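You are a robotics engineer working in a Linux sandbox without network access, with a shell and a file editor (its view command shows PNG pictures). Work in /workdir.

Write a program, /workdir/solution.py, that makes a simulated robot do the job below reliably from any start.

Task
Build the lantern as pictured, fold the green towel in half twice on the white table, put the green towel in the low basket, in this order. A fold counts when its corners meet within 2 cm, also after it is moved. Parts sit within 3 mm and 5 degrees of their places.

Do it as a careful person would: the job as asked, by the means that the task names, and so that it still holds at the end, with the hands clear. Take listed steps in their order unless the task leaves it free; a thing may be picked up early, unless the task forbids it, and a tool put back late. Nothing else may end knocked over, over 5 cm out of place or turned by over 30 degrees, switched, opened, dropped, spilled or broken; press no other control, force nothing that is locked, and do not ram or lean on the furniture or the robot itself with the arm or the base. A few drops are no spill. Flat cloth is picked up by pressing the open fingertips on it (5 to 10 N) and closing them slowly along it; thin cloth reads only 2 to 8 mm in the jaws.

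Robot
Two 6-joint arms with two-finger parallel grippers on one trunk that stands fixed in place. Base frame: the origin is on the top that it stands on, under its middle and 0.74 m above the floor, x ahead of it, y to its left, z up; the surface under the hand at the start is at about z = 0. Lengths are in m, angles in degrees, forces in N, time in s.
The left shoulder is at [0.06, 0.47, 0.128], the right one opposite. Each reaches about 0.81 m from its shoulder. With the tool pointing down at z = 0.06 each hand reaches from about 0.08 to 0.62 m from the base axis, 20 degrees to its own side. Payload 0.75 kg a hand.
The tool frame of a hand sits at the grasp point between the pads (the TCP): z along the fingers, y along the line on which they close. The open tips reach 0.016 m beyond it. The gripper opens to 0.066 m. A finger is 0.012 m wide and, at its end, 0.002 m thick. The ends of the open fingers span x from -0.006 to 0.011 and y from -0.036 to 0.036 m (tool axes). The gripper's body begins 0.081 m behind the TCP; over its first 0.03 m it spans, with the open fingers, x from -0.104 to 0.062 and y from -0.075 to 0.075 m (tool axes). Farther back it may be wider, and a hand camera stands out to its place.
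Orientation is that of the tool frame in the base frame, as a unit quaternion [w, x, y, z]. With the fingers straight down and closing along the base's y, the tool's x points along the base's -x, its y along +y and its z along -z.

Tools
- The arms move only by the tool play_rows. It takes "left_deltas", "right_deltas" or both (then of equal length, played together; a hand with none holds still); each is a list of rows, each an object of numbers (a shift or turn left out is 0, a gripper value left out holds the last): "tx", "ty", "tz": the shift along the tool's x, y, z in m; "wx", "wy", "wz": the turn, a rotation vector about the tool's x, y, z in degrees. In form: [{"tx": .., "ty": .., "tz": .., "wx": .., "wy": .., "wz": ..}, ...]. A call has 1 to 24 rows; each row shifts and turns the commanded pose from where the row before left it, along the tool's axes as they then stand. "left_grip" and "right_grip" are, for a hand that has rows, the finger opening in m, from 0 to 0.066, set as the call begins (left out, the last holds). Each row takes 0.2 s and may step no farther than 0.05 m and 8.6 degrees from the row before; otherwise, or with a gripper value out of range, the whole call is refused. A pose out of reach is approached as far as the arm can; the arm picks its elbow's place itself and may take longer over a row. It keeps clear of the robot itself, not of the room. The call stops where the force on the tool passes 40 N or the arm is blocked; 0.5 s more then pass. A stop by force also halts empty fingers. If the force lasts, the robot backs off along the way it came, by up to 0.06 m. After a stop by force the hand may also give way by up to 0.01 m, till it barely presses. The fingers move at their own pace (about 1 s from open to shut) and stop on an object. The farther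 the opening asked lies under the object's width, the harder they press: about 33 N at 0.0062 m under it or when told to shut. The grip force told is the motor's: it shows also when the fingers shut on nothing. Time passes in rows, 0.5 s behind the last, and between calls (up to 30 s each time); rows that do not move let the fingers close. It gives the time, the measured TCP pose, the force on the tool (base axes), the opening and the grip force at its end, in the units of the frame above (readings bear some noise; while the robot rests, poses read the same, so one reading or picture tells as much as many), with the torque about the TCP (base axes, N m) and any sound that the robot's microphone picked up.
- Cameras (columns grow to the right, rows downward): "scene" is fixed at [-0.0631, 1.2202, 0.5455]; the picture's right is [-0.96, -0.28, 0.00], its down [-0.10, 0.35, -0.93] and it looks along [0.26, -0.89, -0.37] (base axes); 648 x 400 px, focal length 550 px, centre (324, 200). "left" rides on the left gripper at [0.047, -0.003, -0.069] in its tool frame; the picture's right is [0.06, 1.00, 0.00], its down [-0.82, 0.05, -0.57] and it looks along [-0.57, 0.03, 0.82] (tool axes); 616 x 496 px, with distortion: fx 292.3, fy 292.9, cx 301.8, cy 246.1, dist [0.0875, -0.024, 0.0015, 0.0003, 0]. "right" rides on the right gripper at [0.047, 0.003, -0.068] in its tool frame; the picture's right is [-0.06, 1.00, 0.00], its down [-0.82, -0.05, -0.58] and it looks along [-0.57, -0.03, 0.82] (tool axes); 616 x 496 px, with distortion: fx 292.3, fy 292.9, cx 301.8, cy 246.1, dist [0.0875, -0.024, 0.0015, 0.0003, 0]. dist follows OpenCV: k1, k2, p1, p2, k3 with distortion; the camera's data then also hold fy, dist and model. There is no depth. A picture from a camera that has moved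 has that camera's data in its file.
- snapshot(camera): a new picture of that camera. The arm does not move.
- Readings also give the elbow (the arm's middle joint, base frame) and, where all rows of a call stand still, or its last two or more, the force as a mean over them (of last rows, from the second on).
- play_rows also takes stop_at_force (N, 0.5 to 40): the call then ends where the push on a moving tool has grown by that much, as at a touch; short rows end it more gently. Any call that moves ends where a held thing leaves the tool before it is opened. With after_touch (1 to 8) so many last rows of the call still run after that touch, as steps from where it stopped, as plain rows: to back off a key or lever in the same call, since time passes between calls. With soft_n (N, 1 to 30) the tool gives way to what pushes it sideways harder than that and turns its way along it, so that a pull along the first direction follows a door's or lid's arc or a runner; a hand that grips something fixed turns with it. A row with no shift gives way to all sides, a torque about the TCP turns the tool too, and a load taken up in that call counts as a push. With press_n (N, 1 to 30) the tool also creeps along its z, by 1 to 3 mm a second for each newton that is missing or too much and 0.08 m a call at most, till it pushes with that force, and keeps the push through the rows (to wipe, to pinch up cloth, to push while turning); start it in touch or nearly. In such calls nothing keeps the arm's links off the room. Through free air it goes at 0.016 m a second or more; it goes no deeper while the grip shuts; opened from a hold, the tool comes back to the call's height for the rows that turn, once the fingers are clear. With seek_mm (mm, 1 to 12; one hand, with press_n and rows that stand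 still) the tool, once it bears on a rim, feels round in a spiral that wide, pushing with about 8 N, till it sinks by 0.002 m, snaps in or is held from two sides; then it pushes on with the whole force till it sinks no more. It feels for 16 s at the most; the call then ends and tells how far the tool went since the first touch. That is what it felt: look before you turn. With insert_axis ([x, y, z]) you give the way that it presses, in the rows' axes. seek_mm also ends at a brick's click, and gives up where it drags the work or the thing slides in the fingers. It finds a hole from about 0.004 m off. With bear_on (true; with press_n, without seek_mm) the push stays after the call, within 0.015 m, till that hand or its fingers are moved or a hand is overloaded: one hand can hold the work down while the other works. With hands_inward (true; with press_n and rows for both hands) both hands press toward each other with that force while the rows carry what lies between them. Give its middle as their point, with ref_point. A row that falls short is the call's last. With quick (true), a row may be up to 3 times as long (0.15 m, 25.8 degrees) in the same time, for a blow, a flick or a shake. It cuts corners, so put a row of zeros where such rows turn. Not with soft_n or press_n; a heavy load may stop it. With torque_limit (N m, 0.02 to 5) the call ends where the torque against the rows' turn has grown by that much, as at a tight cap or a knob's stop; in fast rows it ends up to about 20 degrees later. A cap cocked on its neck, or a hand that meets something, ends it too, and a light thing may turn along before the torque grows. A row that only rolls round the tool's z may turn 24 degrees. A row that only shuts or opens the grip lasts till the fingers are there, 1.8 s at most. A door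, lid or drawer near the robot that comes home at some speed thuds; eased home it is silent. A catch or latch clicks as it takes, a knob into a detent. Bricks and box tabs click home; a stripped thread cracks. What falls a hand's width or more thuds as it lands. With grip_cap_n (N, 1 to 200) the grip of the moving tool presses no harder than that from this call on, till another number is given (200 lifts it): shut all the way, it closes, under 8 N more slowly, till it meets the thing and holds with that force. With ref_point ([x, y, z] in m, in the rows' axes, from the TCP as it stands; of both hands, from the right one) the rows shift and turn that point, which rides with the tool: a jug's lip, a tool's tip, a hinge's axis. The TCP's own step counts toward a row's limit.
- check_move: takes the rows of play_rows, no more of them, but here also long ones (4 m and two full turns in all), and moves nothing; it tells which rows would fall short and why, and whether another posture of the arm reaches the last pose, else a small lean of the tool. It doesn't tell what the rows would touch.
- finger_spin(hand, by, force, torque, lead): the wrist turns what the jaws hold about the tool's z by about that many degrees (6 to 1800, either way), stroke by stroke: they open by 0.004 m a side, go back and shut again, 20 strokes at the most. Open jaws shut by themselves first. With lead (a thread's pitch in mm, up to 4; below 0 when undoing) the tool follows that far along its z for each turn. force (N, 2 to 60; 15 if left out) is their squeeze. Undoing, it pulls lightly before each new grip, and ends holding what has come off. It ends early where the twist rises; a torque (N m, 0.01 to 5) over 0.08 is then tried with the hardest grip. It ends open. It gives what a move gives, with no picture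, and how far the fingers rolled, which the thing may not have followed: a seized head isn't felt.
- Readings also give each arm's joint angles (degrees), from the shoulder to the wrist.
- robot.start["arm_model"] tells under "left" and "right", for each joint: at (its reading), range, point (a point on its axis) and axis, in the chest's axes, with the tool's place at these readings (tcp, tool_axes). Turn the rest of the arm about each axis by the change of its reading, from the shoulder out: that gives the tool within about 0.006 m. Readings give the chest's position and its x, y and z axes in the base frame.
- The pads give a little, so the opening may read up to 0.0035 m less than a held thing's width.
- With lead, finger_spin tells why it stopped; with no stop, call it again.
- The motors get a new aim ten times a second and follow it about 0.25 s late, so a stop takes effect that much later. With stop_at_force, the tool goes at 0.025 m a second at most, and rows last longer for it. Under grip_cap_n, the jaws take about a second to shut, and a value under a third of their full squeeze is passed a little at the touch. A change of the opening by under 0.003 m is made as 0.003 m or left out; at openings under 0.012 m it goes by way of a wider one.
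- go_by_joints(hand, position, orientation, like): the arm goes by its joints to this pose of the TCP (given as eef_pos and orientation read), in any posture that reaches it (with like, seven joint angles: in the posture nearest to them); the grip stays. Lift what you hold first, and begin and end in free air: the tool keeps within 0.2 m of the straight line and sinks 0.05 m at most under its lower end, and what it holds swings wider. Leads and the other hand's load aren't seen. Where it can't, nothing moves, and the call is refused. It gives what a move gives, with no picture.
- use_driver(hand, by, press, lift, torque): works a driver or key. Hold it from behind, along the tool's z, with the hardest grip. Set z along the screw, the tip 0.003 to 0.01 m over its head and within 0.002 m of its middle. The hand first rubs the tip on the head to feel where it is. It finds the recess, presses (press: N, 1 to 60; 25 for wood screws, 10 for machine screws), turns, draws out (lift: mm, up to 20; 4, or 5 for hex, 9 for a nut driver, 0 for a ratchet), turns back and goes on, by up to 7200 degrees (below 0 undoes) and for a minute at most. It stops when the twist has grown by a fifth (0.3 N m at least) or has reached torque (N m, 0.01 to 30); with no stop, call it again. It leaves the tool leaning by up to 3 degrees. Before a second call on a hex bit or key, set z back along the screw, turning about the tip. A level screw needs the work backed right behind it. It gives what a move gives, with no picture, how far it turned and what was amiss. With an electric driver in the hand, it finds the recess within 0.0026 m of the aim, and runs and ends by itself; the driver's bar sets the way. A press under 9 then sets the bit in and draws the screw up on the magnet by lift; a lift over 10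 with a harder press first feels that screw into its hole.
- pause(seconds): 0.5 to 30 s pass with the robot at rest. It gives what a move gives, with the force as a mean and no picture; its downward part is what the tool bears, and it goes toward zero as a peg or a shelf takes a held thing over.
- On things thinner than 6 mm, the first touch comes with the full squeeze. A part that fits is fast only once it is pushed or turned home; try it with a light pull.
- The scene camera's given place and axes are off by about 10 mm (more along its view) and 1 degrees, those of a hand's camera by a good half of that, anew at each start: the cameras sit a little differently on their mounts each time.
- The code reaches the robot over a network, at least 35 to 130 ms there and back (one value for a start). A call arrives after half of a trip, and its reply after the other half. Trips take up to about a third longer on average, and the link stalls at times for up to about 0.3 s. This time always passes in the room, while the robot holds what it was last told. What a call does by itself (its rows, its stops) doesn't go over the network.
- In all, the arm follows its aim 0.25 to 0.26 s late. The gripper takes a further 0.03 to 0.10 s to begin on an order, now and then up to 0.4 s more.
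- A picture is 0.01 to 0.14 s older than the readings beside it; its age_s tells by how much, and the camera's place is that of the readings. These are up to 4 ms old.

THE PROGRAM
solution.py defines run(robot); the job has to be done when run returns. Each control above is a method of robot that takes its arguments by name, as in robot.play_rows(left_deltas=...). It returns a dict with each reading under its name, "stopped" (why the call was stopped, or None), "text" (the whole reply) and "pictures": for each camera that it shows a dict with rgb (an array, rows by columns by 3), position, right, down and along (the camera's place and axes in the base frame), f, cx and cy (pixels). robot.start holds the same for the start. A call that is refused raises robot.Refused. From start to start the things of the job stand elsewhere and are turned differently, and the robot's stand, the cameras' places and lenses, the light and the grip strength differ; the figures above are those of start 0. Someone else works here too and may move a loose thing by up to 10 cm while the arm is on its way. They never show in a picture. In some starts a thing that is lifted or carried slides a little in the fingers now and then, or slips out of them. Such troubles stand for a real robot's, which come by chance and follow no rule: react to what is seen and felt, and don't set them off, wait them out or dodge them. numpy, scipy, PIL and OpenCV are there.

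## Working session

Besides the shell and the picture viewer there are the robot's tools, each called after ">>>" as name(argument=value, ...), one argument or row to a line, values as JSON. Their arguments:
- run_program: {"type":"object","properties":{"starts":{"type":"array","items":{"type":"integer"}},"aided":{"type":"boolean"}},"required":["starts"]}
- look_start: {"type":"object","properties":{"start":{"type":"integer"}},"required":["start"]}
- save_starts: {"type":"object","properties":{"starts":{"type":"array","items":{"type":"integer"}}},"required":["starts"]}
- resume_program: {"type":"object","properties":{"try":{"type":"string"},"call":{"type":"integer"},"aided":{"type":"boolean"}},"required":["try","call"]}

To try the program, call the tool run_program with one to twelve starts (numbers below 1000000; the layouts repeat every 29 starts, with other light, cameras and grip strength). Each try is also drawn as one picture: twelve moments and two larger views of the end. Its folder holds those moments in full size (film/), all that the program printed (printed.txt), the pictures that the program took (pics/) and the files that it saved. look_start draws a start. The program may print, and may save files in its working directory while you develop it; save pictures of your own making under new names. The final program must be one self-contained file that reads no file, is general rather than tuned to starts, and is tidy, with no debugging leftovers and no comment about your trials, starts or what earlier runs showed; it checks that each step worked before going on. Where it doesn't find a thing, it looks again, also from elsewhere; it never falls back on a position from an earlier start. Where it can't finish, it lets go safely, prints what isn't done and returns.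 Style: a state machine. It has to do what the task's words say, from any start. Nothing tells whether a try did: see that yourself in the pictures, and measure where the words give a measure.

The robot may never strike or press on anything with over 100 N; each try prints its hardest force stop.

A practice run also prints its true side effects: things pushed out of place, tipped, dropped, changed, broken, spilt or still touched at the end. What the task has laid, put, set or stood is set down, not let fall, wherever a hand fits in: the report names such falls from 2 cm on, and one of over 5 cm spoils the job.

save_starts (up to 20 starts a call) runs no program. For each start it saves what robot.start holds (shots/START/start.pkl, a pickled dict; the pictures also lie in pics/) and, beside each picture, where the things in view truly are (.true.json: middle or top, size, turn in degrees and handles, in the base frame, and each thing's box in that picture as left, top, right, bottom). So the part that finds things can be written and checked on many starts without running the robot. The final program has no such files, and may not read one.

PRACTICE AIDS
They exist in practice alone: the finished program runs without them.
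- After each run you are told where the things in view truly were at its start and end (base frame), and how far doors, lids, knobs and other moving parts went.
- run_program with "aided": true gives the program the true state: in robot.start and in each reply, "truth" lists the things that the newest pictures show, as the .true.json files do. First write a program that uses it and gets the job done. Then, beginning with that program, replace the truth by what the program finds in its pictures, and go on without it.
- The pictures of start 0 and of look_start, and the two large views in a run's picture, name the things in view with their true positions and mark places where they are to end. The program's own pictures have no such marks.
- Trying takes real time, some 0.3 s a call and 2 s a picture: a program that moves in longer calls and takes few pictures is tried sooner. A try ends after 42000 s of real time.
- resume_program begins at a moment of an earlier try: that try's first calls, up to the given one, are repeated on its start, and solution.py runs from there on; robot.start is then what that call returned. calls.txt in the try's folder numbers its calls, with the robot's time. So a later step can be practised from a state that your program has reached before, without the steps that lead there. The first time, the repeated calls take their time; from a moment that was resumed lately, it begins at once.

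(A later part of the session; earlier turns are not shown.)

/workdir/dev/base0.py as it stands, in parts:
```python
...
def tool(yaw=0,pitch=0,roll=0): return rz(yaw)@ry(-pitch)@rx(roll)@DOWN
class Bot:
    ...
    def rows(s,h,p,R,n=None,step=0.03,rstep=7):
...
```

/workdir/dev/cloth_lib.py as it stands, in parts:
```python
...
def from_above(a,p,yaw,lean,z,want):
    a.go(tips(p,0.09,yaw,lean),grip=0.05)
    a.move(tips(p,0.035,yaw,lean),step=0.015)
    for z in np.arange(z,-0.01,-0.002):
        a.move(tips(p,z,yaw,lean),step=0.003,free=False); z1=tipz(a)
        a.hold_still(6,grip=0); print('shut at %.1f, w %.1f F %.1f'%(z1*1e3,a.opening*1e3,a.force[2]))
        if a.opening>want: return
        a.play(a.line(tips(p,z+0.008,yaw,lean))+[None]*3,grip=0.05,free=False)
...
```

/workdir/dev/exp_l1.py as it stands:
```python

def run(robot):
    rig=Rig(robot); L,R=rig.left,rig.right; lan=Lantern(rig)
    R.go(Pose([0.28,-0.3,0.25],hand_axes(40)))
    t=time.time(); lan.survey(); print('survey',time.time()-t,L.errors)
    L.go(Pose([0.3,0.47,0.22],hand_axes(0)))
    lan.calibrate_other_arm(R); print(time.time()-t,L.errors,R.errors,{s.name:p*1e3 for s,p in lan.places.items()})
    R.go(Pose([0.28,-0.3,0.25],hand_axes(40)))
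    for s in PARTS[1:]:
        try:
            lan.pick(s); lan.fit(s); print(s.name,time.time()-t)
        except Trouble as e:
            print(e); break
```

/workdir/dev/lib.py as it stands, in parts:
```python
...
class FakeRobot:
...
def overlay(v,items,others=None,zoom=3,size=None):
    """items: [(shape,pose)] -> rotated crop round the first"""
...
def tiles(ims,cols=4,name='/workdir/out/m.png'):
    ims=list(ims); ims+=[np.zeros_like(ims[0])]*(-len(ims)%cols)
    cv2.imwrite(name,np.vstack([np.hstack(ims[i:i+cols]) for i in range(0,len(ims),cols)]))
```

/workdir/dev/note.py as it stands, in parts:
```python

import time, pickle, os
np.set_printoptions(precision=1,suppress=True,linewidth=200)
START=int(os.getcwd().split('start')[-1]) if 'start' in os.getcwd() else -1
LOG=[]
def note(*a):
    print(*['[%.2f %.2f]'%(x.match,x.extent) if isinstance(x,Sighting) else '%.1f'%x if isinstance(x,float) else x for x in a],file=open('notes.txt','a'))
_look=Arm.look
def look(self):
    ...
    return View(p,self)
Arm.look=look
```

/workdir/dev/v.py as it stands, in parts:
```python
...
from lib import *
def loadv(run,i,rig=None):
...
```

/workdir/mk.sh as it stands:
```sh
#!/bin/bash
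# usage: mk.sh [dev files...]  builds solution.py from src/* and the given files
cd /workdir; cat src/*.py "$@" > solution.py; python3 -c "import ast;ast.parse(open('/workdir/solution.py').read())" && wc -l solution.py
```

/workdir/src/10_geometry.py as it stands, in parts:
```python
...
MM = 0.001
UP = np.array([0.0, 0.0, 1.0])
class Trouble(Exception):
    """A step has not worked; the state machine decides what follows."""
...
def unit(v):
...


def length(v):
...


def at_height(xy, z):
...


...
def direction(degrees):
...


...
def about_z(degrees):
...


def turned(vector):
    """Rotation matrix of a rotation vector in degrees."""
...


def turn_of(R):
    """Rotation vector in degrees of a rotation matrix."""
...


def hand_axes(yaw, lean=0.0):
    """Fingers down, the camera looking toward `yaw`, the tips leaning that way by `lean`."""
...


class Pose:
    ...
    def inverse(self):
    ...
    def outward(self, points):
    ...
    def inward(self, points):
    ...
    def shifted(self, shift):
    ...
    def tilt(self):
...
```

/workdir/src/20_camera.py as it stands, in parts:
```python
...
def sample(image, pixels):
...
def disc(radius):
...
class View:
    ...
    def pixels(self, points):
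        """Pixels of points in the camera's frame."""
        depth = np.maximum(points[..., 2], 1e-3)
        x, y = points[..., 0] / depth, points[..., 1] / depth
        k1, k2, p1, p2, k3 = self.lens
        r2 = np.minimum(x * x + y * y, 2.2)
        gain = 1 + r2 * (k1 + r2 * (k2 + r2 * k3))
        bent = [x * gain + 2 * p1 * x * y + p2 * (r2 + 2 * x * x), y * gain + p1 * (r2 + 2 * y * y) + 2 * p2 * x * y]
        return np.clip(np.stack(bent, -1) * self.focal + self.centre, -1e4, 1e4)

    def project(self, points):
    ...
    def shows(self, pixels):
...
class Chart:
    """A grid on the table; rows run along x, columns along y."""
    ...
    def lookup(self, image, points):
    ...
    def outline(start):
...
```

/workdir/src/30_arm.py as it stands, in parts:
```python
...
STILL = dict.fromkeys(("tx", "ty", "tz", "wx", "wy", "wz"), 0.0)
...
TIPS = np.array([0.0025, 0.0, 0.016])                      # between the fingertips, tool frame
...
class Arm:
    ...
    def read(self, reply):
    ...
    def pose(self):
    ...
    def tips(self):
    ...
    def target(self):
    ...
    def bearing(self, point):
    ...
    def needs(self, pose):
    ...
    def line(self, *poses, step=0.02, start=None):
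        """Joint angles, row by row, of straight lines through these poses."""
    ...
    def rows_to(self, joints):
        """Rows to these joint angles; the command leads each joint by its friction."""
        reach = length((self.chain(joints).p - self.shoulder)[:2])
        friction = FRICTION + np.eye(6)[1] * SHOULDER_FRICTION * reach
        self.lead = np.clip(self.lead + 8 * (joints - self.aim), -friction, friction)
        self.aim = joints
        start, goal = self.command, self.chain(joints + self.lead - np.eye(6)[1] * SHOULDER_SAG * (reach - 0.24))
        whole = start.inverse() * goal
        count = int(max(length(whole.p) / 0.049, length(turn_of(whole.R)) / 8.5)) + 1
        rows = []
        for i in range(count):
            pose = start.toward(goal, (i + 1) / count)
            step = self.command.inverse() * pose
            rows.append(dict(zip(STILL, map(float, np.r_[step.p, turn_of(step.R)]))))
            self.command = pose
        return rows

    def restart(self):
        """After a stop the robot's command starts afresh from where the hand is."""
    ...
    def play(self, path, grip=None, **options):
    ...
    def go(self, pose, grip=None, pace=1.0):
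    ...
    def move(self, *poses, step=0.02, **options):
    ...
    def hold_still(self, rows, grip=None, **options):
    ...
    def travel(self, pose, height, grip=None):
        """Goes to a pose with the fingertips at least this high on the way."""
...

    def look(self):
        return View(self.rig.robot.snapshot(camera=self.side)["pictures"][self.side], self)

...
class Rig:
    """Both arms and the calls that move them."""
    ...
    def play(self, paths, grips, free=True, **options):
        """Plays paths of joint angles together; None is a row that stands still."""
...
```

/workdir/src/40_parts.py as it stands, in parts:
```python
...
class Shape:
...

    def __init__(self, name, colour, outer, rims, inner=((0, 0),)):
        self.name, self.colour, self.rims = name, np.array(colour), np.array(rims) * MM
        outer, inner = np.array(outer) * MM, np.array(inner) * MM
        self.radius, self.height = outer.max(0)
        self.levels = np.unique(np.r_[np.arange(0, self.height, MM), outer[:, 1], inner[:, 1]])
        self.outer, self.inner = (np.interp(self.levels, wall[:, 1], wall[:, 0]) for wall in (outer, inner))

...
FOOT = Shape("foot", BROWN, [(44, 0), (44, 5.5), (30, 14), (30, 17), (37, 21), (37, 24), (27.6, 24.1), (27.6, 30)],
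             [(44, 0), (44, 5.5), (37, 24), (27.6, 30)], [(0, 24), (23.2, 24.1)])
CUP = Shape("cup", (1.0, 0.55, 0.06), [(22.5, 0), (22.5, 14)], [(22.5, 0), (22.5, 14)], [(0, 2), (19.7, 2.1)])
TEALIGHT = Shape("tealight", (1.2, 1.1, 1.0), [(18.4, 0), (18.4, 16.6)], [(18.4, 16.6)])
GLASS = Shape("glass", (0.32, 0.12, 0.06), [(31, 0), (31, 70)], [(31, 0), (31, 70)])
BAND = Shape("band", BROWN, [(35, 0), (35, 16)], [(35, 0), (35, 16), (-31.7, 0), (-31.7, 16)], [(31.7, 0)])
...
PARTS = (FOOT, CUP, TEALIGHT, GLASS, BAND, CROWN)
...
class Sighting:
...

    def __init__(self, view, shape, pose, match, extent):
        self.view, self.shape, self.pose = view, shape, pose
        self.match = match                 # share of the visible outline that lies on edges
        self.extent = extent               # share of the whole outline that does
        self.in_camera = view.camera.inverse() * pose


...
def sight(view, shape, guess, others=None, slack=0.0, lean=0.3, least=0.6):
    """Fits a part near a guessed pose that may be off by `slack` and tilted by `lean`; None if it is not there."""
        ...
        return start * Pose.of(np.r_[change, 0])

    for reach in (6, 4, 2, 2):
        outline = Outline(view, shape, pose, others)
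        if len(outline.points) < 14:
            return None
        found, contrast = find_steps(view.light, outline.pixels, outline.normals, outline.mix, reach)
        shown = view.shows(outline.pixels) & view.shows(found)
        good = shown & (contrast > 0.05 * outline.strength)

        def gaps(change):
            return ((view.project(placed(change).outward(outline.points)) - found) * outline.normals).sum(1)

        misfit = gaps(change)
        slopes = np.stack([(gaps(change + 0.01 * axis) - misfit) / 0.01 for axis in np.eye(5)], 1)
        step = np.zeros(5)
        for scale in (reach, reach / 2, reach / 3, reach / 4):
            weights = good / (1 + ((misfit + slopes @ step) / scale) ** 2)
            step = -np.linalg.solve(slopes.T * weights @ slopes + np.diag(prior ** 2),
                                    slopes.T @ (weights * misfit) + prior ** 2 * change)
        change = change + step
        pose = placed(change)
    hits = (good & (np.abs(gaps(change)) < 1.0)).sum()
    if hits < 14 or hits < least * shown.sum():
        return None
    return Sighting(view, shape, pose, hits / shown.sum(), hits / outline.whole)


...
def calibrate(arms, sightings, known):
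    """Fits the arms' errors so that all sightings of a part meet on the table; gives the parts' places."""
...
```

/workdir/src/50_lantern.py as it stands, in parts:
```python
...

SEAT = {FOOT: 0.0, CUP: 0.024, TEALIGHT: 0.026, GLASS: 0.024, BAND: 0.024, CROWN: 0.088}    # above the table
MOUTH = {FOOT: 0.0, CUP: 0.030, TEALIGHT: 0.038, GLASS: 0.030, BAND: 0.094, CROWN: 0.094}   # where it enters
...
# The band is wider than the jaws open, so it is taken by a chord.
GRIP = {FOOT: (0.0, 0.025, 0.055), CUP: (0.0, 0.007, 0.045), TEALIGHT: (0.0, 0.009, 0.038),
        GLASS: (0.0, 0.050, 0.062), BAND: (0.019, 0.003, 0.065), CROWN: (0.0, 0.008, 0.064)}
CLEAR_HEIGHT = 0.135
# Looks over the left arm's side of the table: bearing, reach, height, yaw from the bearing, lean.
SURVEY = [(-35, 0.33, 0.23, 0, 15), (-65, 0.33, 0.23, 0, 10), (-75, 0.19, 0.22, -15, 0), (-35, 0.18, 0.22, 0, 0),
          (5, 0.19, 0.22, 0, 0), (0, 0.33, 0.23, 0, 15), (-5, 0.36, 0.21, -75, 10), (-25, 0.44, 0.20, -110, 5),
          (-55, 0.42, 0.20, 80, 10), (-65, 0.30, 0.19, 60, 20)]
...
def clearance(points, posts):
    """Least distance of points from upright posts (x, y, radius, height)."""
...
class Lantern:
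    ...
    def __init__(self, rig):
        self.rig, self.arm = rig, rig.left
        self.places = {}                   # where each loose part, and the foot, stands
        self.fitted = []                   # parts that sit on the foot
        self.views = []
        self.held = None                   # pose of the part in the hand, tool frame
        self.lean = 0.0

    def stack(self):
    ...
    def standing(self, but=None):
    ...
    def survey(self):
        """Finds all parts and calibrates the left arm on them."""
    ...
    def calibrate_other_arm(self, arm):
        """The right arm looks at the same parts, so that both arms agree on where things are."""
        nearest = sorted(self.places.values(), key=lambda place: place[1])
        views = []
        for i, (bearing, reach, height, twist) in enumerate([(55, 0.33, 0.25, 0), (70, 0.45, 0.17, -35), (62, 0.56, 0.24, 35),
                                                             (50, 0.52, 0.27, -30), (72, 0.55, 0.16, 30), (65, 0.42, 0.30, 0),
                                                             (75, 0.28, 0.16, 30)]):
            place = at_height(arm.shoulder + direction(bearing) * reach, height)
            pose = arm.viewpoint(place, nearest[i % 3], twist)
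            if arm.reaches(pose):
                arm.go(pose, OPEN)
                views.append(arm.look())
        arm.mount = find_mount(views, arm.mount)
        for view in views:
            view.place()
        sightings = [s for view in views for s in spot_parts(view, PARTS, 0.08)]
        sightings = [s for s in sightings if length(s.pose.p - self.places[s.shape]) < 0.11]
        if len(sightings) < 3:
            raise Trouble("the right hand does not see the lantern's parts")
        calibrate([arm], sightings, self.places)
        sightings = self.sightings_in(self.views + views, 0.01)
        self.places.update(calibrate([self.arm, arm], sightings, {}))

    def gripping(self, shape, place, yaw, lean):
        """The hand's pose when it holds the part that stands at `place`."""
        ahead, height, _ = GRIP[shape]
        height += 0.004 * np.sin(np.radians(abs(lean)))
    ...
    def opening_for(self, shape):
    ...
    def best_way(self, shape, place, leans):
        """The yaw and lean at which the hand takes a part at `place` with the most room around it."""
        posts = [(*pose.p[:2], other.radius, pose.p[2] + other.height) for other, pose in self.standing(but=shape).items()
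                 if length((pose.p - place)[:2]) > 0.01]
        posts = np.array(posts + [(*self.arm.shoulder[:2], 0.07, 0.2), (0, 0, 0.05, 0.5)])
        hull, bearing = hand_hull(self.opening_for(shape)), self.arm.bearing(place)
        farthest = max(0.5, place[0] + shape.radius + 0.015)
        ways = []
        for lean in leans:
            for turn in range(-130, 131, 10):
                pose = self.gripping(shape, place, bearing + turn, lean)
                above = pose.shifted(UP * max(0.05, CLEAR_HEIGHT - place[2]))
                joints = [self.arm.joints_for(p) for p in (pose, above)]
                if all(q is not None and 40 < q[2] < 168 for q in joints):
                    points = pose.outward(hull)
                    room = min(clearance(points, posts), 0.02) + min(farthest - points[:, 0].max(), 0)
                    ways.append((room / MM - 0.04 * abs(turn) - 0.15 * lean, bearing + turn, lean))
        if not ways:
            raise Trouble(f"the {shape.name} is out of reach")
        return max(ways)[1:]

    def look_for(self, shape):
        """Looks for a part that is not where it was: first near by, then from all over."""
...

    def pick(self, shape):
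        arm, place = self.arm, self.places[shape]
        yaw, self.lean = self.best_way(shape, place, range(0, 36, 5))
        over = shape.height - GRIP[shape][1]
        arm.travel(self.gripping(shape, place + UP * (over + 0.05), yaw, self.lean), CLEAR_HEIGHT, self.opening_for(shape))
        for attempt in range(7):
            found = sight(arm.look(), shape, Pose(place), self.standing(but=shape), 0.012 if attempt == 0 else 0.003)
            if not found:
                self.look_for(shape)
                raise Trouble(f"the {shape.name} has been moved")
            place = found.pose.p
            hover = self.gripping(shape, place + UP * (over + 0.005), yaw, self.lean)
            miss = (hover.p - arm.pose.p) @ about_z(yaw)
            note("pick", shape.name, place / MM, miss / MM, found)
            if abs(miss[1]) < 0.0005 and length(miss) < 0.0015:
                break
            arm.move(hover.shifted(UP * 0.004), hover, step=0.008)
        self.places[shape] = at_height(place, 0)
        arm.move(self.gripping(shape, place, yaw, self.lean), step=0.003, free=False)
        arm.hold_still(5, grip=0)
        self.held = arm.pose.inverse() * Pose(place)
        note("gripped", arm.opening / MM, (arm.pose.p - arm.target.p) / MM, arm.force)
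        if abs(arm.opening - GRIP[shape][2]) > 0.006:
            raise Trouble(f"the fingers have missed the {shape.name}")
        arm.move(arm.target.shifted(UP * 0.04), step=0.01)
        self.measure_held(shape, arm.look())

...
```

View /workdir/out/m.png

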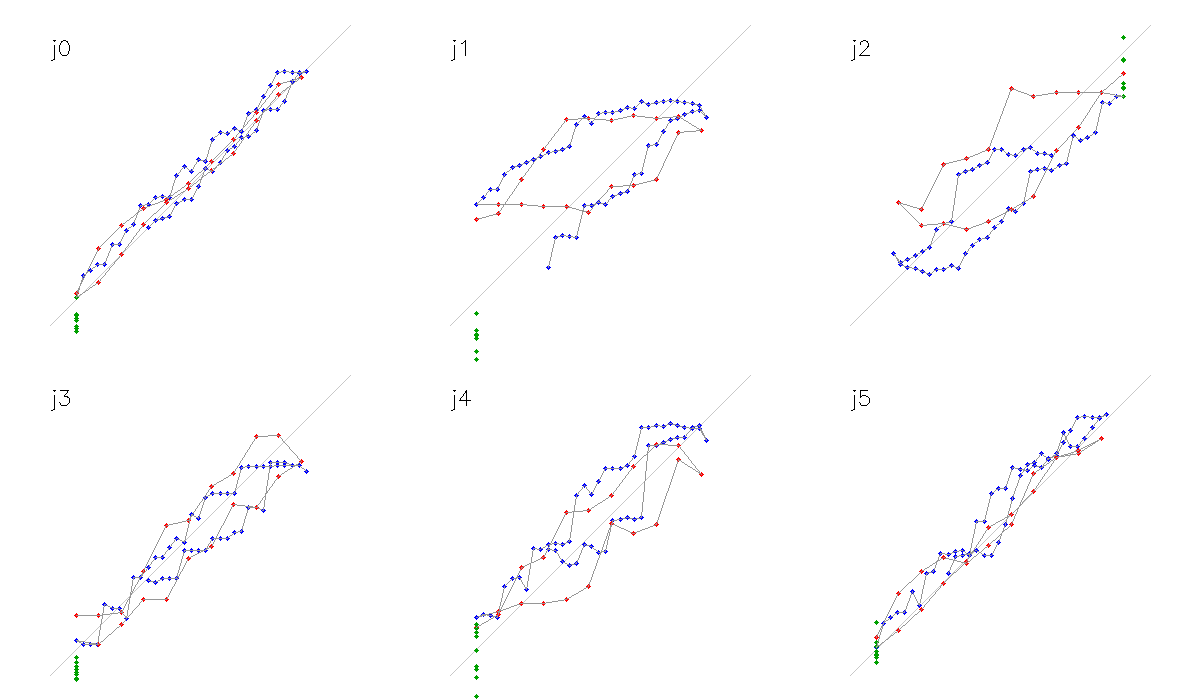

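```bash
cd /workdir && cat > dev/exp_step.py <<'E'

def run(robot):
    rig=Rig(robot); L=rig.left
    rig.right.go(Pose([0.28,-0.3,0.25],hand_axes(40)))
    np.set_printoptions(precision=2)
    for P in (Pose([0.33,0.2,0.06],hand_axes(-45)),Pose([0.26,0.33,0.06],hand_axes(-35))):
        L.go(P); q=L.needs(P); b=about_z(L.bearing(P.p))
        for name,up,det,n,still in (('A',5,0,3,0),('B',5,0.6,3,0),('C',5,0.6,8,0),('D',14,0.6,7,0),('E',5,0.6,1,0),('F',5,0.6,3,3)):
            E=[]
            for k in range(11):
                top=L.needs(P.shifted(UP*up*MM))-det*np.array([1,0,0,1,0,1])
                L.play([top,top]+[top+(q-top)*(i+1)/n for i in range(n)]+[None]*still,free=False)
                E.append((L.read_pose.outward(TIPS)-P.outward(TIPS))@b*1e3)
            E=np.array(E[1:]); print(name,'mean',E.mean(0),'std',E.std(0),'max',np.abs(E-E.mean(0)).max(0))
E
./mk.sh dev/note.py dev/exp_step.py
```

```text
982 solution.py
```

>>> run_program(
  starts=[42],
)

```text
start 42: the program ran to its end; ended at 266 s after 135 calls; force stops 0; side effects: none; picture: runs/020_start42/film.png
truly, at the start (base frame, m): lantern foot middle [0.314, 0.181, 0.015], turned -98.0 degrees; lantern cup middle [0.3, 0.396, 0.007], turned 127.0 degrees; lantern tealight middle [0.38, 0.299, 0.009], turned 3.0 degrees; lantern glass middle [0.47, 0.228, 0.035], turned -88.0 degrees; lantern band middle [0.474, 0.323, 0.008], turned -30.0 degrees; lantern crown middle [0.202, 0.253, 0.013], turned -41.0 degrees; green towel middle [0.387, -0.113, 0.004], its own corners [[0.254, -0.347, 0.003], [0.395, -0.222, 0.008], [0.505, 0.129, 0.003], [0.418, -0.054, 0.008]], 81% lying open; white table top [0.35, -0.1, 0.0], turned -90.0 degrees; low basket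 top [0.399, -0.453, 0.004], turned -90.0 degrees; leaflet middle [0.648, -0.105, 0.133], turned -93.0 degrees; low basket middle [0.399, -0.453, 0.034], turned -90.0 degrees; laundry powder box middle [0.7, 0.25, 0.118], turned -90.0 degrees
truly, at the end (base frame, m): lantern foot middle [0.314, 0.181, 0.015], turned -98.0 degrees; lantern cup middle [0.3, 0.396, 0.007], turned 127.0 degrees; lantern tealight middle [0.38, 0.299, 0.009], turned 3.0 degrees; lantern glass middle [0.47, 0.228, 0.035], turned -88.0 degrees; lantern band middle [0.474, 0.323, 0.008], turned -30.0 degrees; lantern crown middle [0.202, 0.253, 0.013], turned -41.0 degrees; green towel middle [0.387, -0.113, 0.004], its own corners [[0.254, -0.347, 0.003], [0.395, -0.222, 0.008], [0.505, 0.129, 0.003], [0.418, -0.054, 0.008]], 81% lying open; white table top [0.35, -0.1, 0.0], turned -90.0 degrees; low basket top [0.399, -0.453, 0.004], turned -90.0 degrees; low basket middle [0.399, -0.453, 0.034], turned -90.0 degrees; parts bin middle [0.65, 0.46, 0.063], turned -90.0 degrees; parts bin middle [0.395, -0.66, 0.063], turned -90.0 degrees; washing machine start button middle [0.213, 0.745, 0.021], slid to -0.0 (shut 0.0, open 0.002); lid middle [0.7, -0.45, 0.249], turned -90.0 degrees; leaflet middle [0.648, -0.105, 0.133], turned -93.0 degrees; laundry powder box middle [0.7, 0.25, 0.118], turned -90.0 degrees
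truly, parts that move: washing machine start button slides from 0 (shut) to 2 (open) mm: -0 at the start, -0 to -0 on the way, -0 at the end
A mean [ 0.44 -0.39 -1.56] std [0.48 0.44 0.8 ] max [0.92 0.77 1.53]
B mean [ 0.56 -1.64 -1.63] std [0.41 0.47 0.82] max [0.88 0.96 1.56]
C mean [ 0.16 -2.63 -2.3 ] std [0.27 1.   0.89] max [0.47 1.97 1.81]
D mean [ 0.7  -5.02 -1.76] std [0.46 0.86 0.63] max [0.78 1.43 1.13]
E mean [ 0.84 -5.76 -2.24] std [0.6  0.79 1.33] max [1.13 1.45 2.14]
F mean [ 0.08 -6.16 -2.95] std [0.32 0.23 0.44] max [0.55 0.36 0.94]
A mean [-0.39 -0.94 -2.07] std [0.51 0.34 0.47] max [0.97 0.62 1.13]
B mean [ 0.18 -2.49 -3.05] std [0.56 0.37 0.45] max [1.07 0.73 1.05]
C mean [ 0.52 -4.1  -2.07] std [0.32 0.54 0.52] max [0.51 0.93 1.08]
D mean [ 0.8  -5.84 -1.63] std [0.57 0.54 0.42] max [1.2  0.89 0.83]
E mean [ 0.95 -6.47 -1.78] std [0.3  0.29 0.39] max [0.54 0.65 0.79]
F mean [ 1.17 -6.96 -3.04] std [0.53 0.53 0.47] max [1.01 0.95 0.86]
```

```bash
cd /workdir && head -c 700 runs/020_start42/calls.txt; cat > dev/exp_step.py <<'E'

def run(robot):
    rig=Rig(robot); L=rig.left
    rig.right.go(Pose([0.28,-0.3,0.25],hand_axes(40)))
    np.set_printoptions(precision=1)
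    P=Pose([0.36,0.47,0.14],hand_axes(0))
    def series(name,rows,n):
        L.restart(); L.go(P); E=[];W=[]
        for k in range(n):
            L.read(robot.play_rows(left_deltas=rows)); E.append((L.read_pose.p-P.p)*1e3); W.append(turn_of(L.read_pose.R@P.R.T))
        E=np.array(E); W=np.array(W); print(name)
        for a in range(3): print('  ','xyz'[a],E[:,a],'| w',W[[0,n//2,-1],a])
    series('tiny',[{'ty':0.00004,'wz':0.04}]*24,6)
    series('still',[STILL],10)
    series('y back and forth',[{'ty':0.005},{'ty':-0.005}],20)
    series('y back and forth + still',[{'ty':0.005},{'ty':-0.005},STILL,STILL,STILL],14)
    series('z 12 times',[{'tz':-0.005},{'tz':0.005}]*12,8)
    series('turn',[{'wx':1},{'wx':-1}],14)
E
./mk.sh dev/note.py dev/exp_step.py
```

```text
1 2.0 s play_rows
2 4.0 s play_rows
3 5.7 s play_rows
4 7.3 s play_rows
5 8.9 s play_rows
6 10.5 s play_rows
7 12.1 s play_rows
8 13.9 s play_rows
9 15.5 s play_rows
10 17.1 s play_rows
11 18.9 s play_rows
12 20.5 s play_rows
13 22.1 s play_rows
14 23.7 s play_rows
15 25.4 s play_rows
16 27.0 s play_rows
17 28.6 s play_rows
18 30.2 s play_rows
19 31.9 s play_rows
20 33.5 s play_rows
21 35.1 s play_rows
22 36.7 s play_rows
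23 38.4 s play_rows
24 40.1 s play_rows
25 42.7 s play_rows
26 45.3 s play_rows
27 47.9 s play_rows
28 50.6 s play_rows
29 53.2 s play_rows
30 55.8 s play_rows
31 58.4 s play_rows
32 61.0 s play_rows
33 63.7 s play_rows
34 66.3 s play_rows
35 68.9 s play_rows
36 71.3 s play986 solution.py
```

>>> run_program(
  starts=[42],
)

```text
start 42: the program ran to its end; ended at 151 s after 79 calls; force stops 0; side effects: none; picture: runs/021_start42/film.png
truly, at the start (base frame, m): lantern foot middle [0.314, 0.181, 0.015], turned -98.0 degrees; lantern cup middle [0.3, 0.396, 0.007], turned 127.0 degrees; lantern tealight middle [0.38, 0.299, 0.009], turned 3.0 degrees; lantern glass middle [0.47, 0.228, 0.035], turned -88.0 degrees; lantern band middle [0.474, 0.323, 0.008], turned -30.0 degrees; lantern crown middle [0.202, 0.253, 0.013], turned -41.0 degrees; green towel middle [0.387, -0.113, 0.004], its own corners [[0.254, -0.347, 0.003], [0.395, -0.222, 0.008], [0.505, 0.129, 0.003], [0.418, -0.054, 0.008]], 81% lying open; white table top [0.35, -0.1, 0.0], turned -90.0 degrees; low basket top [0.399, -0.453, 0.004], turned -90.0 degrees; leaflet middle [0.648, -0.105, 0.133], turned -93.0 degrees; low basket middle [0.399, -0.453, 0.034], turned -90.0 degrees; laundry powder box middle [0.7, 0.25, 0.118], turned -90.0 degrees
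truly, at the end (base frame, m): lantern foot middle [0.314, 0.181, 0.015], turned -98.0 degrees; lantern cup middle [0.3, 0.396, 0.007], turned 127.0 degrees; lantern tealight middle [0.38, 0.299, 0.009], turned 3.0 degrees; lantern glass middle [0.47, 0.228, 0.035], turned -88.0 degrees; lantern band middle [0.474, 0.323, 0.008], turned -30.0 degrees; lantern crown middle [0.202, 0.253, 0.013], turned -41.0 degrees; green towel middle [0.387, -0.113, 0.004], its own corners [[0.254, -0.347, 0.003], [0.395, -0.222, 0.008], [0.505, 0.129, 0.003], [0.418, -0.054, 0.008]], 81% lying open; white table top [0.35, -0.1, 0.0], turned -90.0 degrees; low basket top [0.399, -0.453, 0.004], turned -90.0 degrees; low basket middle [0.399, -0.453, 0.034], turned -90.0 degrees; parts bin middle [0.65, 0.46, 0.063], turned -90.0 degrees; washing machine start button middle [0.213, 0.745, 0.021], slid to -0.0 (shut 0.0, open 0.002); laundry powder box middle [0.7, 0.25, 0.118], turned -90.0 degrees; parts bin middle [0.395, -0.66, 0.063], turned -90.0 degrees; lid middle [0.7, -0.45, 0.249], turned -90.0 degrees; leaflet middle [0.648, -0.105, 0.133], turned -93.0 degrees
truly, parts that move: washing machine start button slides from 0 (shut) to 2 (open) mm: -0 at the start, -0 to -0 on the way, -0 at the end
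tiny
   x [-3.1 -3.1 -3.2 -3.3 -3.4 -3.3] | w [-1.1 -1.1 -1.1]
   y [-1.9 -1.6 -1.5 -1.4 -1.4 -1.3] | w [ 0.1 -0.1 -0.1]
   z [-2.4 -2.1 -1.9 -1.7 -1.7 -1.6] | w [-0.6 -3.6 -5.3]
still
   x [-0.5 -0.4 -0.3 -0.2 -0.1  0.   0.1  0.2  0.2  0.3] | w [0.2 0.2 0.2]
   y [0.9 0.9 0.9 0.9 0.9 0.6 0.6 0.6 0.6 0.5] | w [ 0.   0.  -0.1]
   z [0.7 0.8 0.9 1.  1.1 0.9 1.  1.  1.1 1.2] | w [-0.5 -0.5 -0.6]
y back and forth
   x [1.1 1.1 1.  0.9 0.8 0.7 0.6 0.5 0.6 0.6 0.6 0.5 0.6 0.6 0.5 0.6 0.5 0.5 0.5 0.5] | w [-0.1 -0.1 -0.1]
   y [1.6 1.7 1.1 1.1 1.1 1.  0.8 1.  1.3 0.8 0.7 1.3 2.1 1.8 1.2 1.5 1.6 1.7 1.2 1.7] | w [0.2 0.5 0.5]
   z [-1.1 -1.3 -1.4 -1.5 -1.6 -1.8 -1.9 -2.  -2.7 -2.7 -3.2 -2.9 -3.1 -3.2 -3.2 -3.2 -3.3 -3.3 -3.3 -3.3] | w [0.5 0.6 0.6]
y back and forth + still
   x [-0.1  0.   0.1  0.1 -0.1  0.   0.3  0.5  0.4  0.3  0.3  0.6  0.6  0.6] | w [0.1 0.2 0.2]
   y [-2.5 -2.1 -2.6 -2.4 -2.2 -2.3 -1.1 -1.  -0.6 -0.9 -1.8 -2.3 -2.4 -2.1] | w [ 0.1 -0.3 -0.5]
   z [-0.3  0.5  0.8  1.   1.1  1.4  1.6  1.9  2.1  2.2  2.4  2.4  2.5  2.6] | w [-0.5 -0.5 -0.6]
z 12 times
   x [-0.7 -0.7 -0.8 -0.8 -0.4 -0.9 -0.9 -1.6] | w [-0.2 -0.2 -0.2]
   y [0.9 0.8 0.7 0.7 0.7 0.6 0.5 0.3] | w [ 0.  -0.1  0.3]
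   z [ 0.4  0.4  0.3  0.2 -0.1  0.   0.   0.1] | w [-0.   0.1 -0. ]
turn
   x [1.7 1.8 1.9 2.  2.1 2.3 2.  2.1 2.2 2.6 2.8 3.  3.  3. ] | w [-0.2 -0.1 -0.1]
   y [ 0.   0.2  0.8  0.   0.   0.   0.6  0.4  0.2  0.   0.  -0.4 -0.2  0. ] | w [-0.1 -0.1 -0.3]
   z [-2.4 -2.3 -2.1 -1.9 -1.8 -1.7 -2.  -1.9 -1.8 -1.9 -1.9 -1.9 -1.9 -2. ] | w [0.3 0.3 0.2]
```

```bash
cd /workdir && python3 - <<'E'
import sys; sys.path.insert(0,'dev')
from v import *
ims=[]
def show(i,sh,g,oth={},lean=0.3):
    v=loadv('018',i); s=sight(v,sh,g(v) if callable(g) else g,oth,slack=0.003,least=0.1,lean=lean); print(i,s.pose.p*1e3,s.match); ims.append(cv2.resize(overlay(v,[(sh,s.pose)],oth,zoom=3),(500,500)))
show(46,GLASS,Pose([0.4712,0.2252,-0.0005])); show(19,CUP,Pose([0.3023,0.3948,0]))
show(27,CUP,lambda v:v.tool*Pose([0,0,0.022],v.tool.R.T),{FOOT:Pose([.3147,.1799,0])},1.5)
tiles(ims,3)
E
```

```text
46 [470.92 225.31  -0.58] 0.58
19 [302.31 394.8   -1.03] 0.7755102040816326
27 [314.61 179.42  32.59] 0.9428571428571428
```

View /workdir/out/m.png

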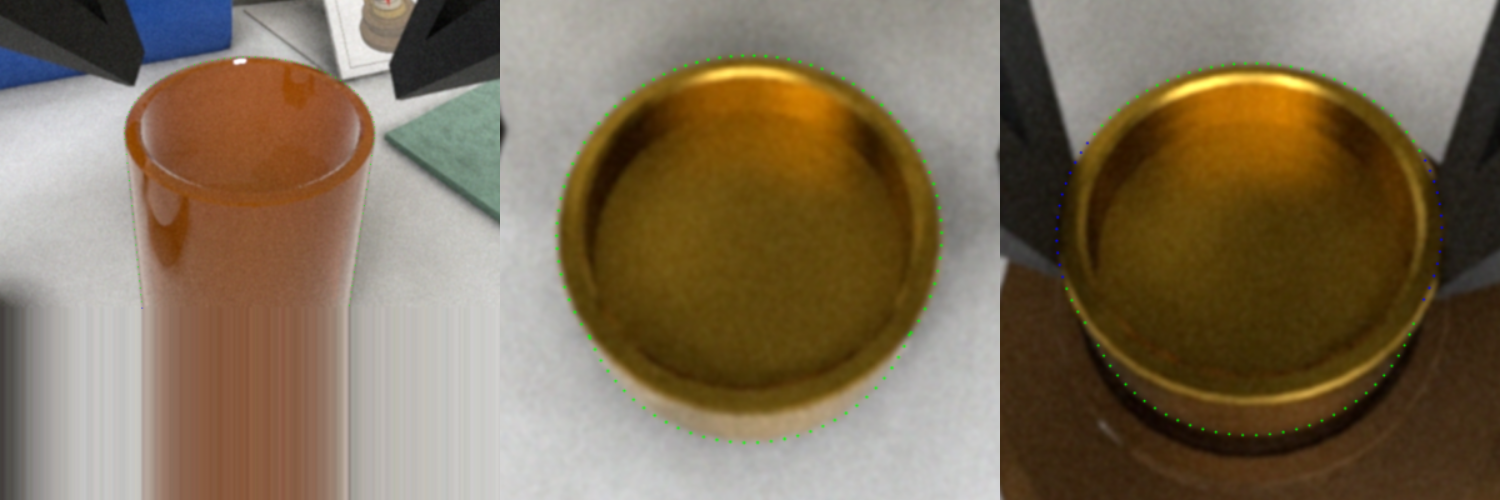

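```bash
cd /workdir && python3 - <<'E'
s=open('src/40_parts.py').read()
s=s.replace("def __init__(self, name, colour, outer, rims, inner=((0, 0),)):\n        self.name, self.colour, self.rims = name, np.array(colour), np.array(rims) * MM",
 "def __init__(self, name, colour, outer, rims, inner=((0, 0),), glossy=False):\n        self.name, self.colour, self.rims, self.glossy = name, np.array(colour), np.array(rims) * MM, glossy")
s=s.replace("[(0, 2), (19.7, 2.1)])","[(0, 4), (19.7, 4.1)],\n            glossy=True)").replace("[(31, 0), (31, 70)], [(31, 0), (31, 70)])","[(31, 0), (31, 70)], [(31, 0), (31, 70)], glossy=True)")
s=s.replace("contrast > 0.05 * outline.strength","contrast > (0.008 if shape.glossy else 0.04) * outline.strength")
s=s.replace("hits = (good & (np.abs(gaps(change)) < 1.0)).sum()","hits = (good & (np.abs(gaps(change)) < 0.6 + 0.0003 * view.focal[0] / middle[2])).sum()")
s=s.replace('''    def __init__(self, view, shape, pose, match, extent):''','''    def __init__(self, view, shape, pose, match, extent):''')
s+='''

def is_green(light):
    return (light[..., 1] > 1.22 * light[..., 0]) & (light[..., 1] > 1.08 * light[..., 2]) & (light[..., 1] > 0.04)


class Ground:
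    """A map of the table round the parts: where it is bare, and where other things stand."""

    def __init__(self, views, parts, shoulder):
        self.chart = chart = Chart((-0.1, -0.2), (0.8, 0.85), 0.005)
        points = chart.points()
        seen, bare, green = np.zeros((3, *chart.shape))
        for view in views:
            covered = np.zeros((view.height, view.width), np.uint8)
            for shape, place in parts.items():
                hull = [place + direction(angle) * (shape.radius + 0.012) + UP * height
                        for angle in range(0, 360, 20) for height in (0, shape.height)]
                if view.camera.inward(place)[2] > 0.1:
                    cv2.fillConvexPoly(covered, cv2.convexHull(np.int32(view.project(np.array(hull)))), 1)
            pixels = view.project(points)
            light = sample(view.light, pixels)
            valid = view.shows(pixels) & (sample(covered, pixels) == 0) & (np.linalg.norm(points - view.camera.p, axis=2) < 0.62)
            seen += valid
            bare += valid & (light.min(2) > 0.3) & (light.min(2) > 0.75 * light.max(2))
            green += valid & is_green(light)
        towel = cv2.morphologyEx(np.uint8(green > 0.5 * seen), cv2.MORPH_OPEN, disc(2))
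        self.towel_side = points[towel > 0, 1].max(initial=chart.low[1])
        taken = (bare + green < 0.7 * seen) & (cv2.dilate(towel, disc(3)) == 0)
        base = np.linalg.norm(points[..., :2] - shoulder[:2], axis=2) < 0.14
        taken = cv2.morphologyEx(np.uint8(taken & ~base), cv2.MORPH_OPEN, np.ones((2, 2)))
        self.room = (cv2.distanceTransform(1 - taken, cv2.DIST_L2, 5) - cv2.distanceTransform(taken, cv2.DIST_L2, 5)) * chart.step
        self.bare_room = cv2.distanceTransform(np.uint8((seen > 0) & (taken == 0) & ~base), cv2.DIST_L2, 5) * chart.step
'''
open('src/40_parts.py','w').write(s)
E
python3 - <<'E'
import sys; sys.path.insert(0,'/workdir/dev')
from v import *
rig=Rig(FakeRobot(13)); last=loadv('018',44,rig); V=[]
for i in range(9):
    e,m=rig.left.errors,rig.left.mount; v=loadv('018',i,rig); rig.left.errors,rig.left.mount=e,m; v.place(); V.append(v)
pl=dict(zip(PARTS,np.array([[315.3,179.7,0],[302.5,394.5,0],[382,297.3,0],[471.5,225.2,0],[475.9,320.7,0],[203.6,252.2,0]])/1e3))
G=Ground(V,pl,rig.left.shoulder); print(G.towel_side)
def g(x): return cv2.resize(cv2.applyColorMap(np.uint8(np.clip(x*2000+60*(x>0)+30,0,255)),cv2.COLORMAP_VIRIDIS)[::-1,::-1],None,fx=2.3,fy=2.3)
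im=np.zeros(G.chart.shape+(3,)); n=np.zeros(G.chart.shape)+1e-6
for v in V: a,b=v.from_above(G.chart); im+=a*b[...,None]; n+=b
im=cv2.resize(np.uint8(np.clip(im/n[...,None]*.8,0,1)**.45*255)[::-1,::-1,::-1],None,fx=2.3,fy=2.3)
tiles([im,g(G.room),g(G.bare_room)],3)
f=sight(last,FOOT,Pose(pl[FOOT]),{},0.004); print(f.pose.p*1e3)
t=sight(last,TEALIGHT,Pose(f.pose.p+UP*.028),{FOOT:f.pose,CUP:f.pose.shifted(UP*.024)},0.004,lean=3); print((t.pose.p-f.pose.p)*1e3,t.pose.tilt(),t.match)
v=loadv('018',29); f=sight(v,FOOT,Pose(pl[FOOT]),{},0.004); t=sight(v,CUP,f.pose.shifted(UP*.024),{FOOT:f.pose},0.004,lean=3,least=0.2); print((t.pose.p-f.pose.p)*1e3,t.pose.tilt(),t.match)
E
```

```text
0.12
[314.83 179.77  -0.6 ]
[-1.   -0.62 29.03] 0.5371567993476829 1.0
[-0.39  0.31 23.89] 0.22514082975840805 1.0
```

View /workdir/out/m.png

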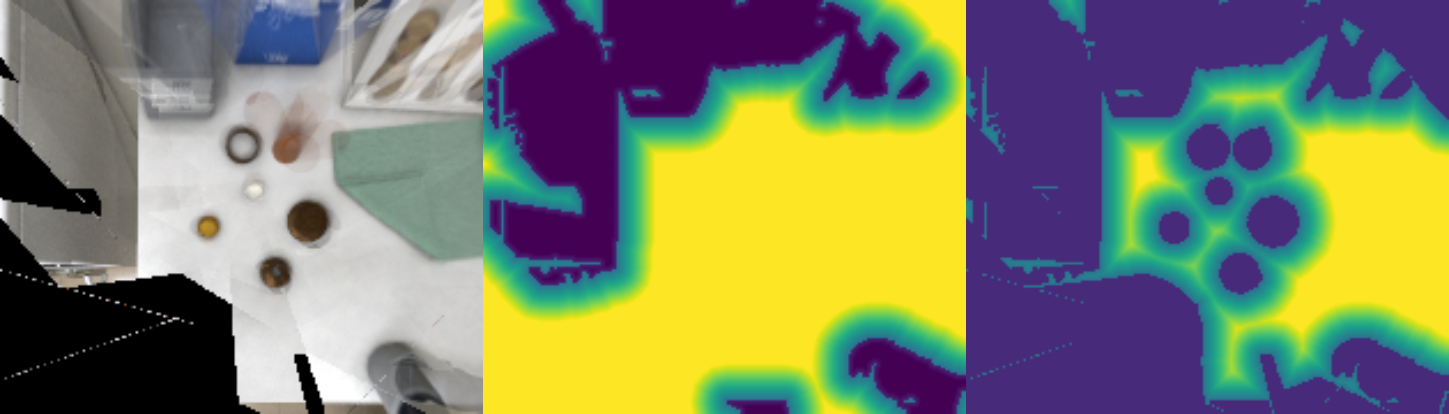

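```bash
cd /workdir && python3 - <<'E'
s=open('src/20_camera.py').read()
s=s.replace("x, y = points[..., 0] / depth, points[..., 1] / depth","x, y = np.clip(points[..., 0] / depth, -4, 4), np.clip(points[..., 1] / depth, -4, 4)")
s=s.replace("return np.clip(np.stack(bent, -1) * self.focal + self.centre, -1e4, 1e4)","return np.stack(bent, -1) * self.focal + self.centre")
open('src/20_camera.py','w').write(s)
s=open('src/30_arm.py').read()
s=s.replace('''            rows.append(dict(zip(STILL, map(float, np.r_[step.p, turn_of(step.R)]))))
            self.command = pose
''','''            shift, turn = step.p.round(4), turn_of(step.R).round(2)       # as finely as the robot takes them
            rows.append(dict(zip(STILL, map(float, np.r_[shift, turn]))))
            self.command = self.command * Pose(shift, turned(turn))
''')
s=s.replace('''    def look(self):''','''    def ease_down(self, pose, drop):
        """Rows that come straight down onto a pose; each joint ends from the same side every time."""
        top, start = pose.shifted(UP * drop), self.target
        path = self.line(start.shifted(UP * max(0.0, top.p[2] - start.p[2])), top, step=0.008)
        side = np.where(self.needs(pose) - path[-1] < -0.02, -1, 1)
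        return path + [path[-1] - side * [0.3, 0, 0, 0.5, 0, 0], path[-1], path[-1]] + self.line(pose, step=0.002, start=top)

    def look(self):''')
open('src/30_arm.py','w').write(s)
s=open('src/50_lantern.py').read()
s=s.replace("TEALIGHT: 0.026,","TEALIGHT: 0.0287,").replace("TEALIGHT: (0.0, 0.009, 0.038)","TEALIGHT: (0.0, 0.010, 0.038)")
s=s.replace("(-75, 0.19, 0.22, -15, 0), (-35, 0.18, 0.22, 0, 0),\n          (5, 0.19, 0.22, 0, 0)","(-75, 0.17, 0.22, -15, -3), (-35, 0.16, 0.22, 0, -3),\n          (5, 0.17, 0.22, 10, -3)")
s=s.replace('''        self.places.update(calibrate([self.arm, arm], sightings, {}))
''','''        self.places.update(calibrate([self.arm, arm], sightings, {}))
        for view in self.views:
            view.place()
        self.ground = Ground(self.views, self.places, self.arm.shoulder)
''')
s=s.replace("        farthest = max(0.5, place[0] + shape.radius + 0.015)\n","")
s=s.replace("room = min(clearance(points, posts), 0.02) + min(farthest - points[:, 0].max(), 0)","room = min(clearance(points, posts), 0.02) + min(self.ground.chart.lookup(self.ground.room, points).min(), 0.02) / 2")
s=s.replace("        self.views = []\n","        self.views, self.ground = [], None\n")
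s=s[:s.index("    def pick(self, shape):")]+'''    def site(self):
        """Where to build: a spot with room round it, in easy reach and well away from the towel."""
        spots = self.ground.chart.points().reshape(-1, 3)
        reach = np.linalg.norm(spots[:, :2] - self.arm.shoulder[:2], axis=1)
        gaps = np.min([np.linalg.norm(spots - place, axis=1) - shape.radius
                       for shape, place in self.places.items() if shape is not FOOT], axis=0) - FOOT.radius
        room = self.ground.room.ravel()
        merit = (2 * np.minimum(gaps, 0.045) + np.minimum(spots[:, 1] - self.ground.towel_side, 0.24) + 0.5 * np.minimum(room, 0.12)
                 - 0.3 * np.maximum(np.abs(reach - 0.32) - 0.05, 0))
        staying = np.linalg.norm(spots - self.places[FOOT], axis=1) < 0.005
        usable = (gaps > 0.015) & (room > 0.06) & (self.ground.bare_room.ravel() > 0.03) & (0.2 < reach) & (reach < 0.45)
        return spots[np.where(staying, merit + 0.015, np.where(usable, merit, -1)).argmax()]

    def pick(self, shape):
        arm, place = self.arm, self.places[shape]
        yaw, self.lean = self.best_way(shape, place, range(0, 36, 5))
        back = -direction(yaw) * (0.005 if shape is BAND else 0.0)
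        over = UP * (shape.height - GRIP[shape][1] + 0.004)
        lookout = self.gripping(shape, place + over, yaw, self.lean) * Pose([0.012, 0, -0.045])
        arm.travel(lookout, CLEAR_HEIGHT, self.opening_for(shape))
        for slack in (0.012, 0.003):
            found = sight(arm.look(), shape, Pose(place), self.standing(but=shape), slack, least=0.55)
            if not found:
                self.look_for(shape)
                raise Trouble(f"the {shape.name} has been moved")
            place = found.pose.p
            hover = self.gripping(shape, place + over + back, yaw, self.lean)
            note("pick", shape.name, yaw, self.lean, place / MM, found)
            for attempt in range(6):
                miss = (hover.outward(TIPS) - arm.tips) @ about_z(yaw)
                note("  miss", miss / MM)
                if length(miss) < 0.002 and abs(miss[1]) < max(0.0005, (self.opening_for(shape) - GRIP[shape][2]) / 5):
                    break
                arm.play(arm.ease_down(hover, 0.005))
                if slack > 0.01:
                    break
        self.places[shape] = at_height(place, 0)
        grip = self.gripping(shape, place, yaw, self.lean)
        arm.move(grip.shifted(back), grip.shifted(-back / 3), step=0.003, free=False)
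        for attempt in range(3):
            high = arm.tips[2] - grip.outward(TIPS)[2]
            note("  high", high / MM, arm.force)
            if abs(high) < 0.001:
                break
            if high > 0.005:
                raise Trouble(f"a finger has come down on the {shape.name}")
            arm.move(arm.target.shifted(-UP * high), step=0.001, free=False)
        self.held = arm.pose.inverse() * Pose(place)
        arm.hold_still(5, grip=0)
        note("gripped", arm.opening / MM, (arm.pose.p - arm.target.p) / MM, arm.force)
        if abs(arm.opening - GRIP[shape][2]) > 0.007:
            raise Trouble(f"the fingers have missed the {shape.name}")
        arm.move(arm.target.shifted(UP * 0.04), step=0.01)
        self.measure_held(shape, arm.look(), 0.005)

    def measure_held(self, shape, view, slack=0.003):
        found = sight(view, shape, view.tool * self.held, self.standing(but=shape), slack, lean=1.5, least=0.5)
        if not found or abs(self.arm.opening - GRIP[shape][2]) > 0.008:
            raise Trouble(f"the {shape.name} is not held as it should be")
        self.held = view.tool.inverse() * found.pose
        note("held", self.held.p / MM, found.pose.R[:2, 2] * 57.3, found, self.arm.opening / MM)

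    def measure_seat(self, shape, view, slack):
        """The lantern's axis at table level, from the foot's outline and, for the upper parts, the glass's."""
        things = {**self.standing(), shape: view.tool * self.held}
        foot = sight(view, FOOT, things.pop(FOOT), things, slack, least=0.5)
        if not foot:
            raise Trouble("the foot is not where it was")
        self.places[FOOT] = foot.pose.p
        note("foot", foot.pose.p / MM, foot)
        if GLASS in self.fitted:
            things = {**self.standing(), shape: view.tool * self.held}
            glass = sight(view, GLASS, things.pop(GLASS), things, least=0.5)
            if glass:
                note("glass", glass.pose.outward(UP * 0.07) / MM, glass.pose.R[:2, 2] * 57.3, glass)
                return at_height(glass.pose.outward(UP * GLASS.height), foot.pose.p[2])
        return foot.pose.p

    def upright(self, yaw):
        """The hand's axes that have the held part upright."""
        R = hand_axes(yaw, self.lean)
        return turned(np.degrees(np.cross(R @ self.held.R[:, 2], UP))) @ R

    def holding_at(self, place, R):
        return Pose(place - R @ self.held.p, R)

    def let_go(self, shape):
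        arm = self.arm
        arm.hold_still(3, grip=self.opening_for(shape))
        start = arm.target.shifted(UP * max(0.0, arm.pose.p[2] - arm.target.p[2]))
        away = -unit(at_height(start.R[:, 2] - start.R[:, 0], 0))
        if shape is BAND:
            start = start.shifted(away * 0.02 + UP * 0.002)
        arm.move(start, start.shifted(UP * 0.02), start.shifted(UP * 0.05 + away * 0.02 * self.lean / 20), step=0.006)

    def set_down(self, shape, place):
        arm = self.arm
        R = self.upright(self.best_way(shape, place, [self.lean])[0])
        arm.travel(self.holding_at(place + UP * 0.02, R), CLEAR_HEIGHT + GRIP[shape][1])
        self.measure_held(shape, arm.look())
        arm.move(self.holding_at(place - UP * 0.003, R), step=0.003, free=False)
        self.places[shape] = at_height((arm.pose * self.held).p, 0)
        self.let_go(shape)
        found = sight(arm.look(), shape, Pose(self.places[shape]), self.standing(but=shape), 0.005)
        note("set down", found.pose.p / MM, found)

    def fit(self, shape):
        arm = self.arm
        yaw, _ = self.best_way(shape, self.places[FOOT] + UP * SEAT[shape], [self.lean])
        R = self.upright(yaw)
        top = max(pose.p[2] + other.height for other, pose in self.stack().items()) - self.places[FOOT][2]
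        arm.travel(self.holding_at(self.places[FOOT] + UP * (top + 0.02), R), CLEAR_HEIGHT + GRIP[shape][1])
        view = arm.look()
        axis = self.measure_seat(shape, view, 0.012)
        self.measure_held(shape, view)
        R = self.upright(yaw)
        arm.play(arm.ease_down(self.holding_at(axis + UP * (max(top - 0.004, MOUTH[shape]) + 0.004), R), 0.005))
        nudge = np.zeros(3)
        for attempt in range(12):
            if attempt % 3 == 0:
                view = arm.look()
                axis = self.measure_seat(shape, view, 0.0)
                self.measure_held(shape, view)
            miss = (arm.pose * self.held).p - axis
            nudge -= 0.6 * at_height(miss, 0)
            arm.play(arm.ease_down(self.holding_at(axis + nudge + UP * (MOUTH[shape] - 0.005), R), 0.010), free=False)
            miss = (arm.pose * self.held).p - axis - UP * MOUTH[shape]
            note("peck", miss / MM, arm.force)
            if miss[2] < -0.0025:
                break
        else:
            raise Trouble(f"the {shape.name} does not go in")
        arm.move(self.holding_at(axis + nudge + UP * (SEAT[shape] - 0.004), R), step=0.003, free=False)
        note("down", ((arm.pose * self.held).p - axis - UP * SEAT[shape]) / MM, arm.force, arm.opening / MM)
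        arm.look()
        self.let_go(shape)
        self.fitted.append(shape)
        del self.places[shape]
        view = arm.look()
        things = self.standing()
        foot = sight(view, FOOT, things.pop(FOOT), things, 0.003, least=0.5)
        if foot:
            self.places[FOOT] = foot.pose.p
        things = self.standing()
        found = sight(view, shape, things.pop(shape), things, 0.003, lean=3, least=0.3)
        note("after", foot and foot.pose.p / MM, found and (found.pose.p - self.places[FOOT] - UP * SEAT[shape]) / MM, found and found.pose.tilt(), found)
        self.places[FOOT] = at_height(self.places[FOOT], 0)
'''
open('src/50_lantern.py','w').write(s)
s=open('dev/exp_l1.py').read()
s=s.replace("    for s in PARTS[1:]:","""    site=lan.site(); print('site',site*1e3)
    if length(site-lan.places[FOOT])>0.01: lan.pick(FOOT); lan.set_down(FOOT,site)
    for s in PARTS[1:]:""")
s=s.replace("    t=time.time(); lan.survey()","""    R.go(Pose([0.28,-0.3,0.25],hand_axes(45))); p=R.pose.p
    for k in range(3): R.read(robot.play_rows(right_deltas=[{'ty':0.00006}]*24)); print((R.pose.p-p)*1e3)
    R.restart()
    t=time.time(); lan.survey()""")
open('dev/exp_l1.py','w').write(s)
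E
cat > dev/n.sh <<'E'
#!/bin/bash
cat /workdir/runs/$1*/notes.txt | awk '/^#/{printf "#%s ",$2;next}{print}' | sed 's/  */ /g; s/\[ /[/g; s/ \]/]/g' | cut -c1-170
E
chmod +x dev/n.sh; ./mk.sh dev/note.py dev/exp_l1.py
```

```text
1091 solution.py
```

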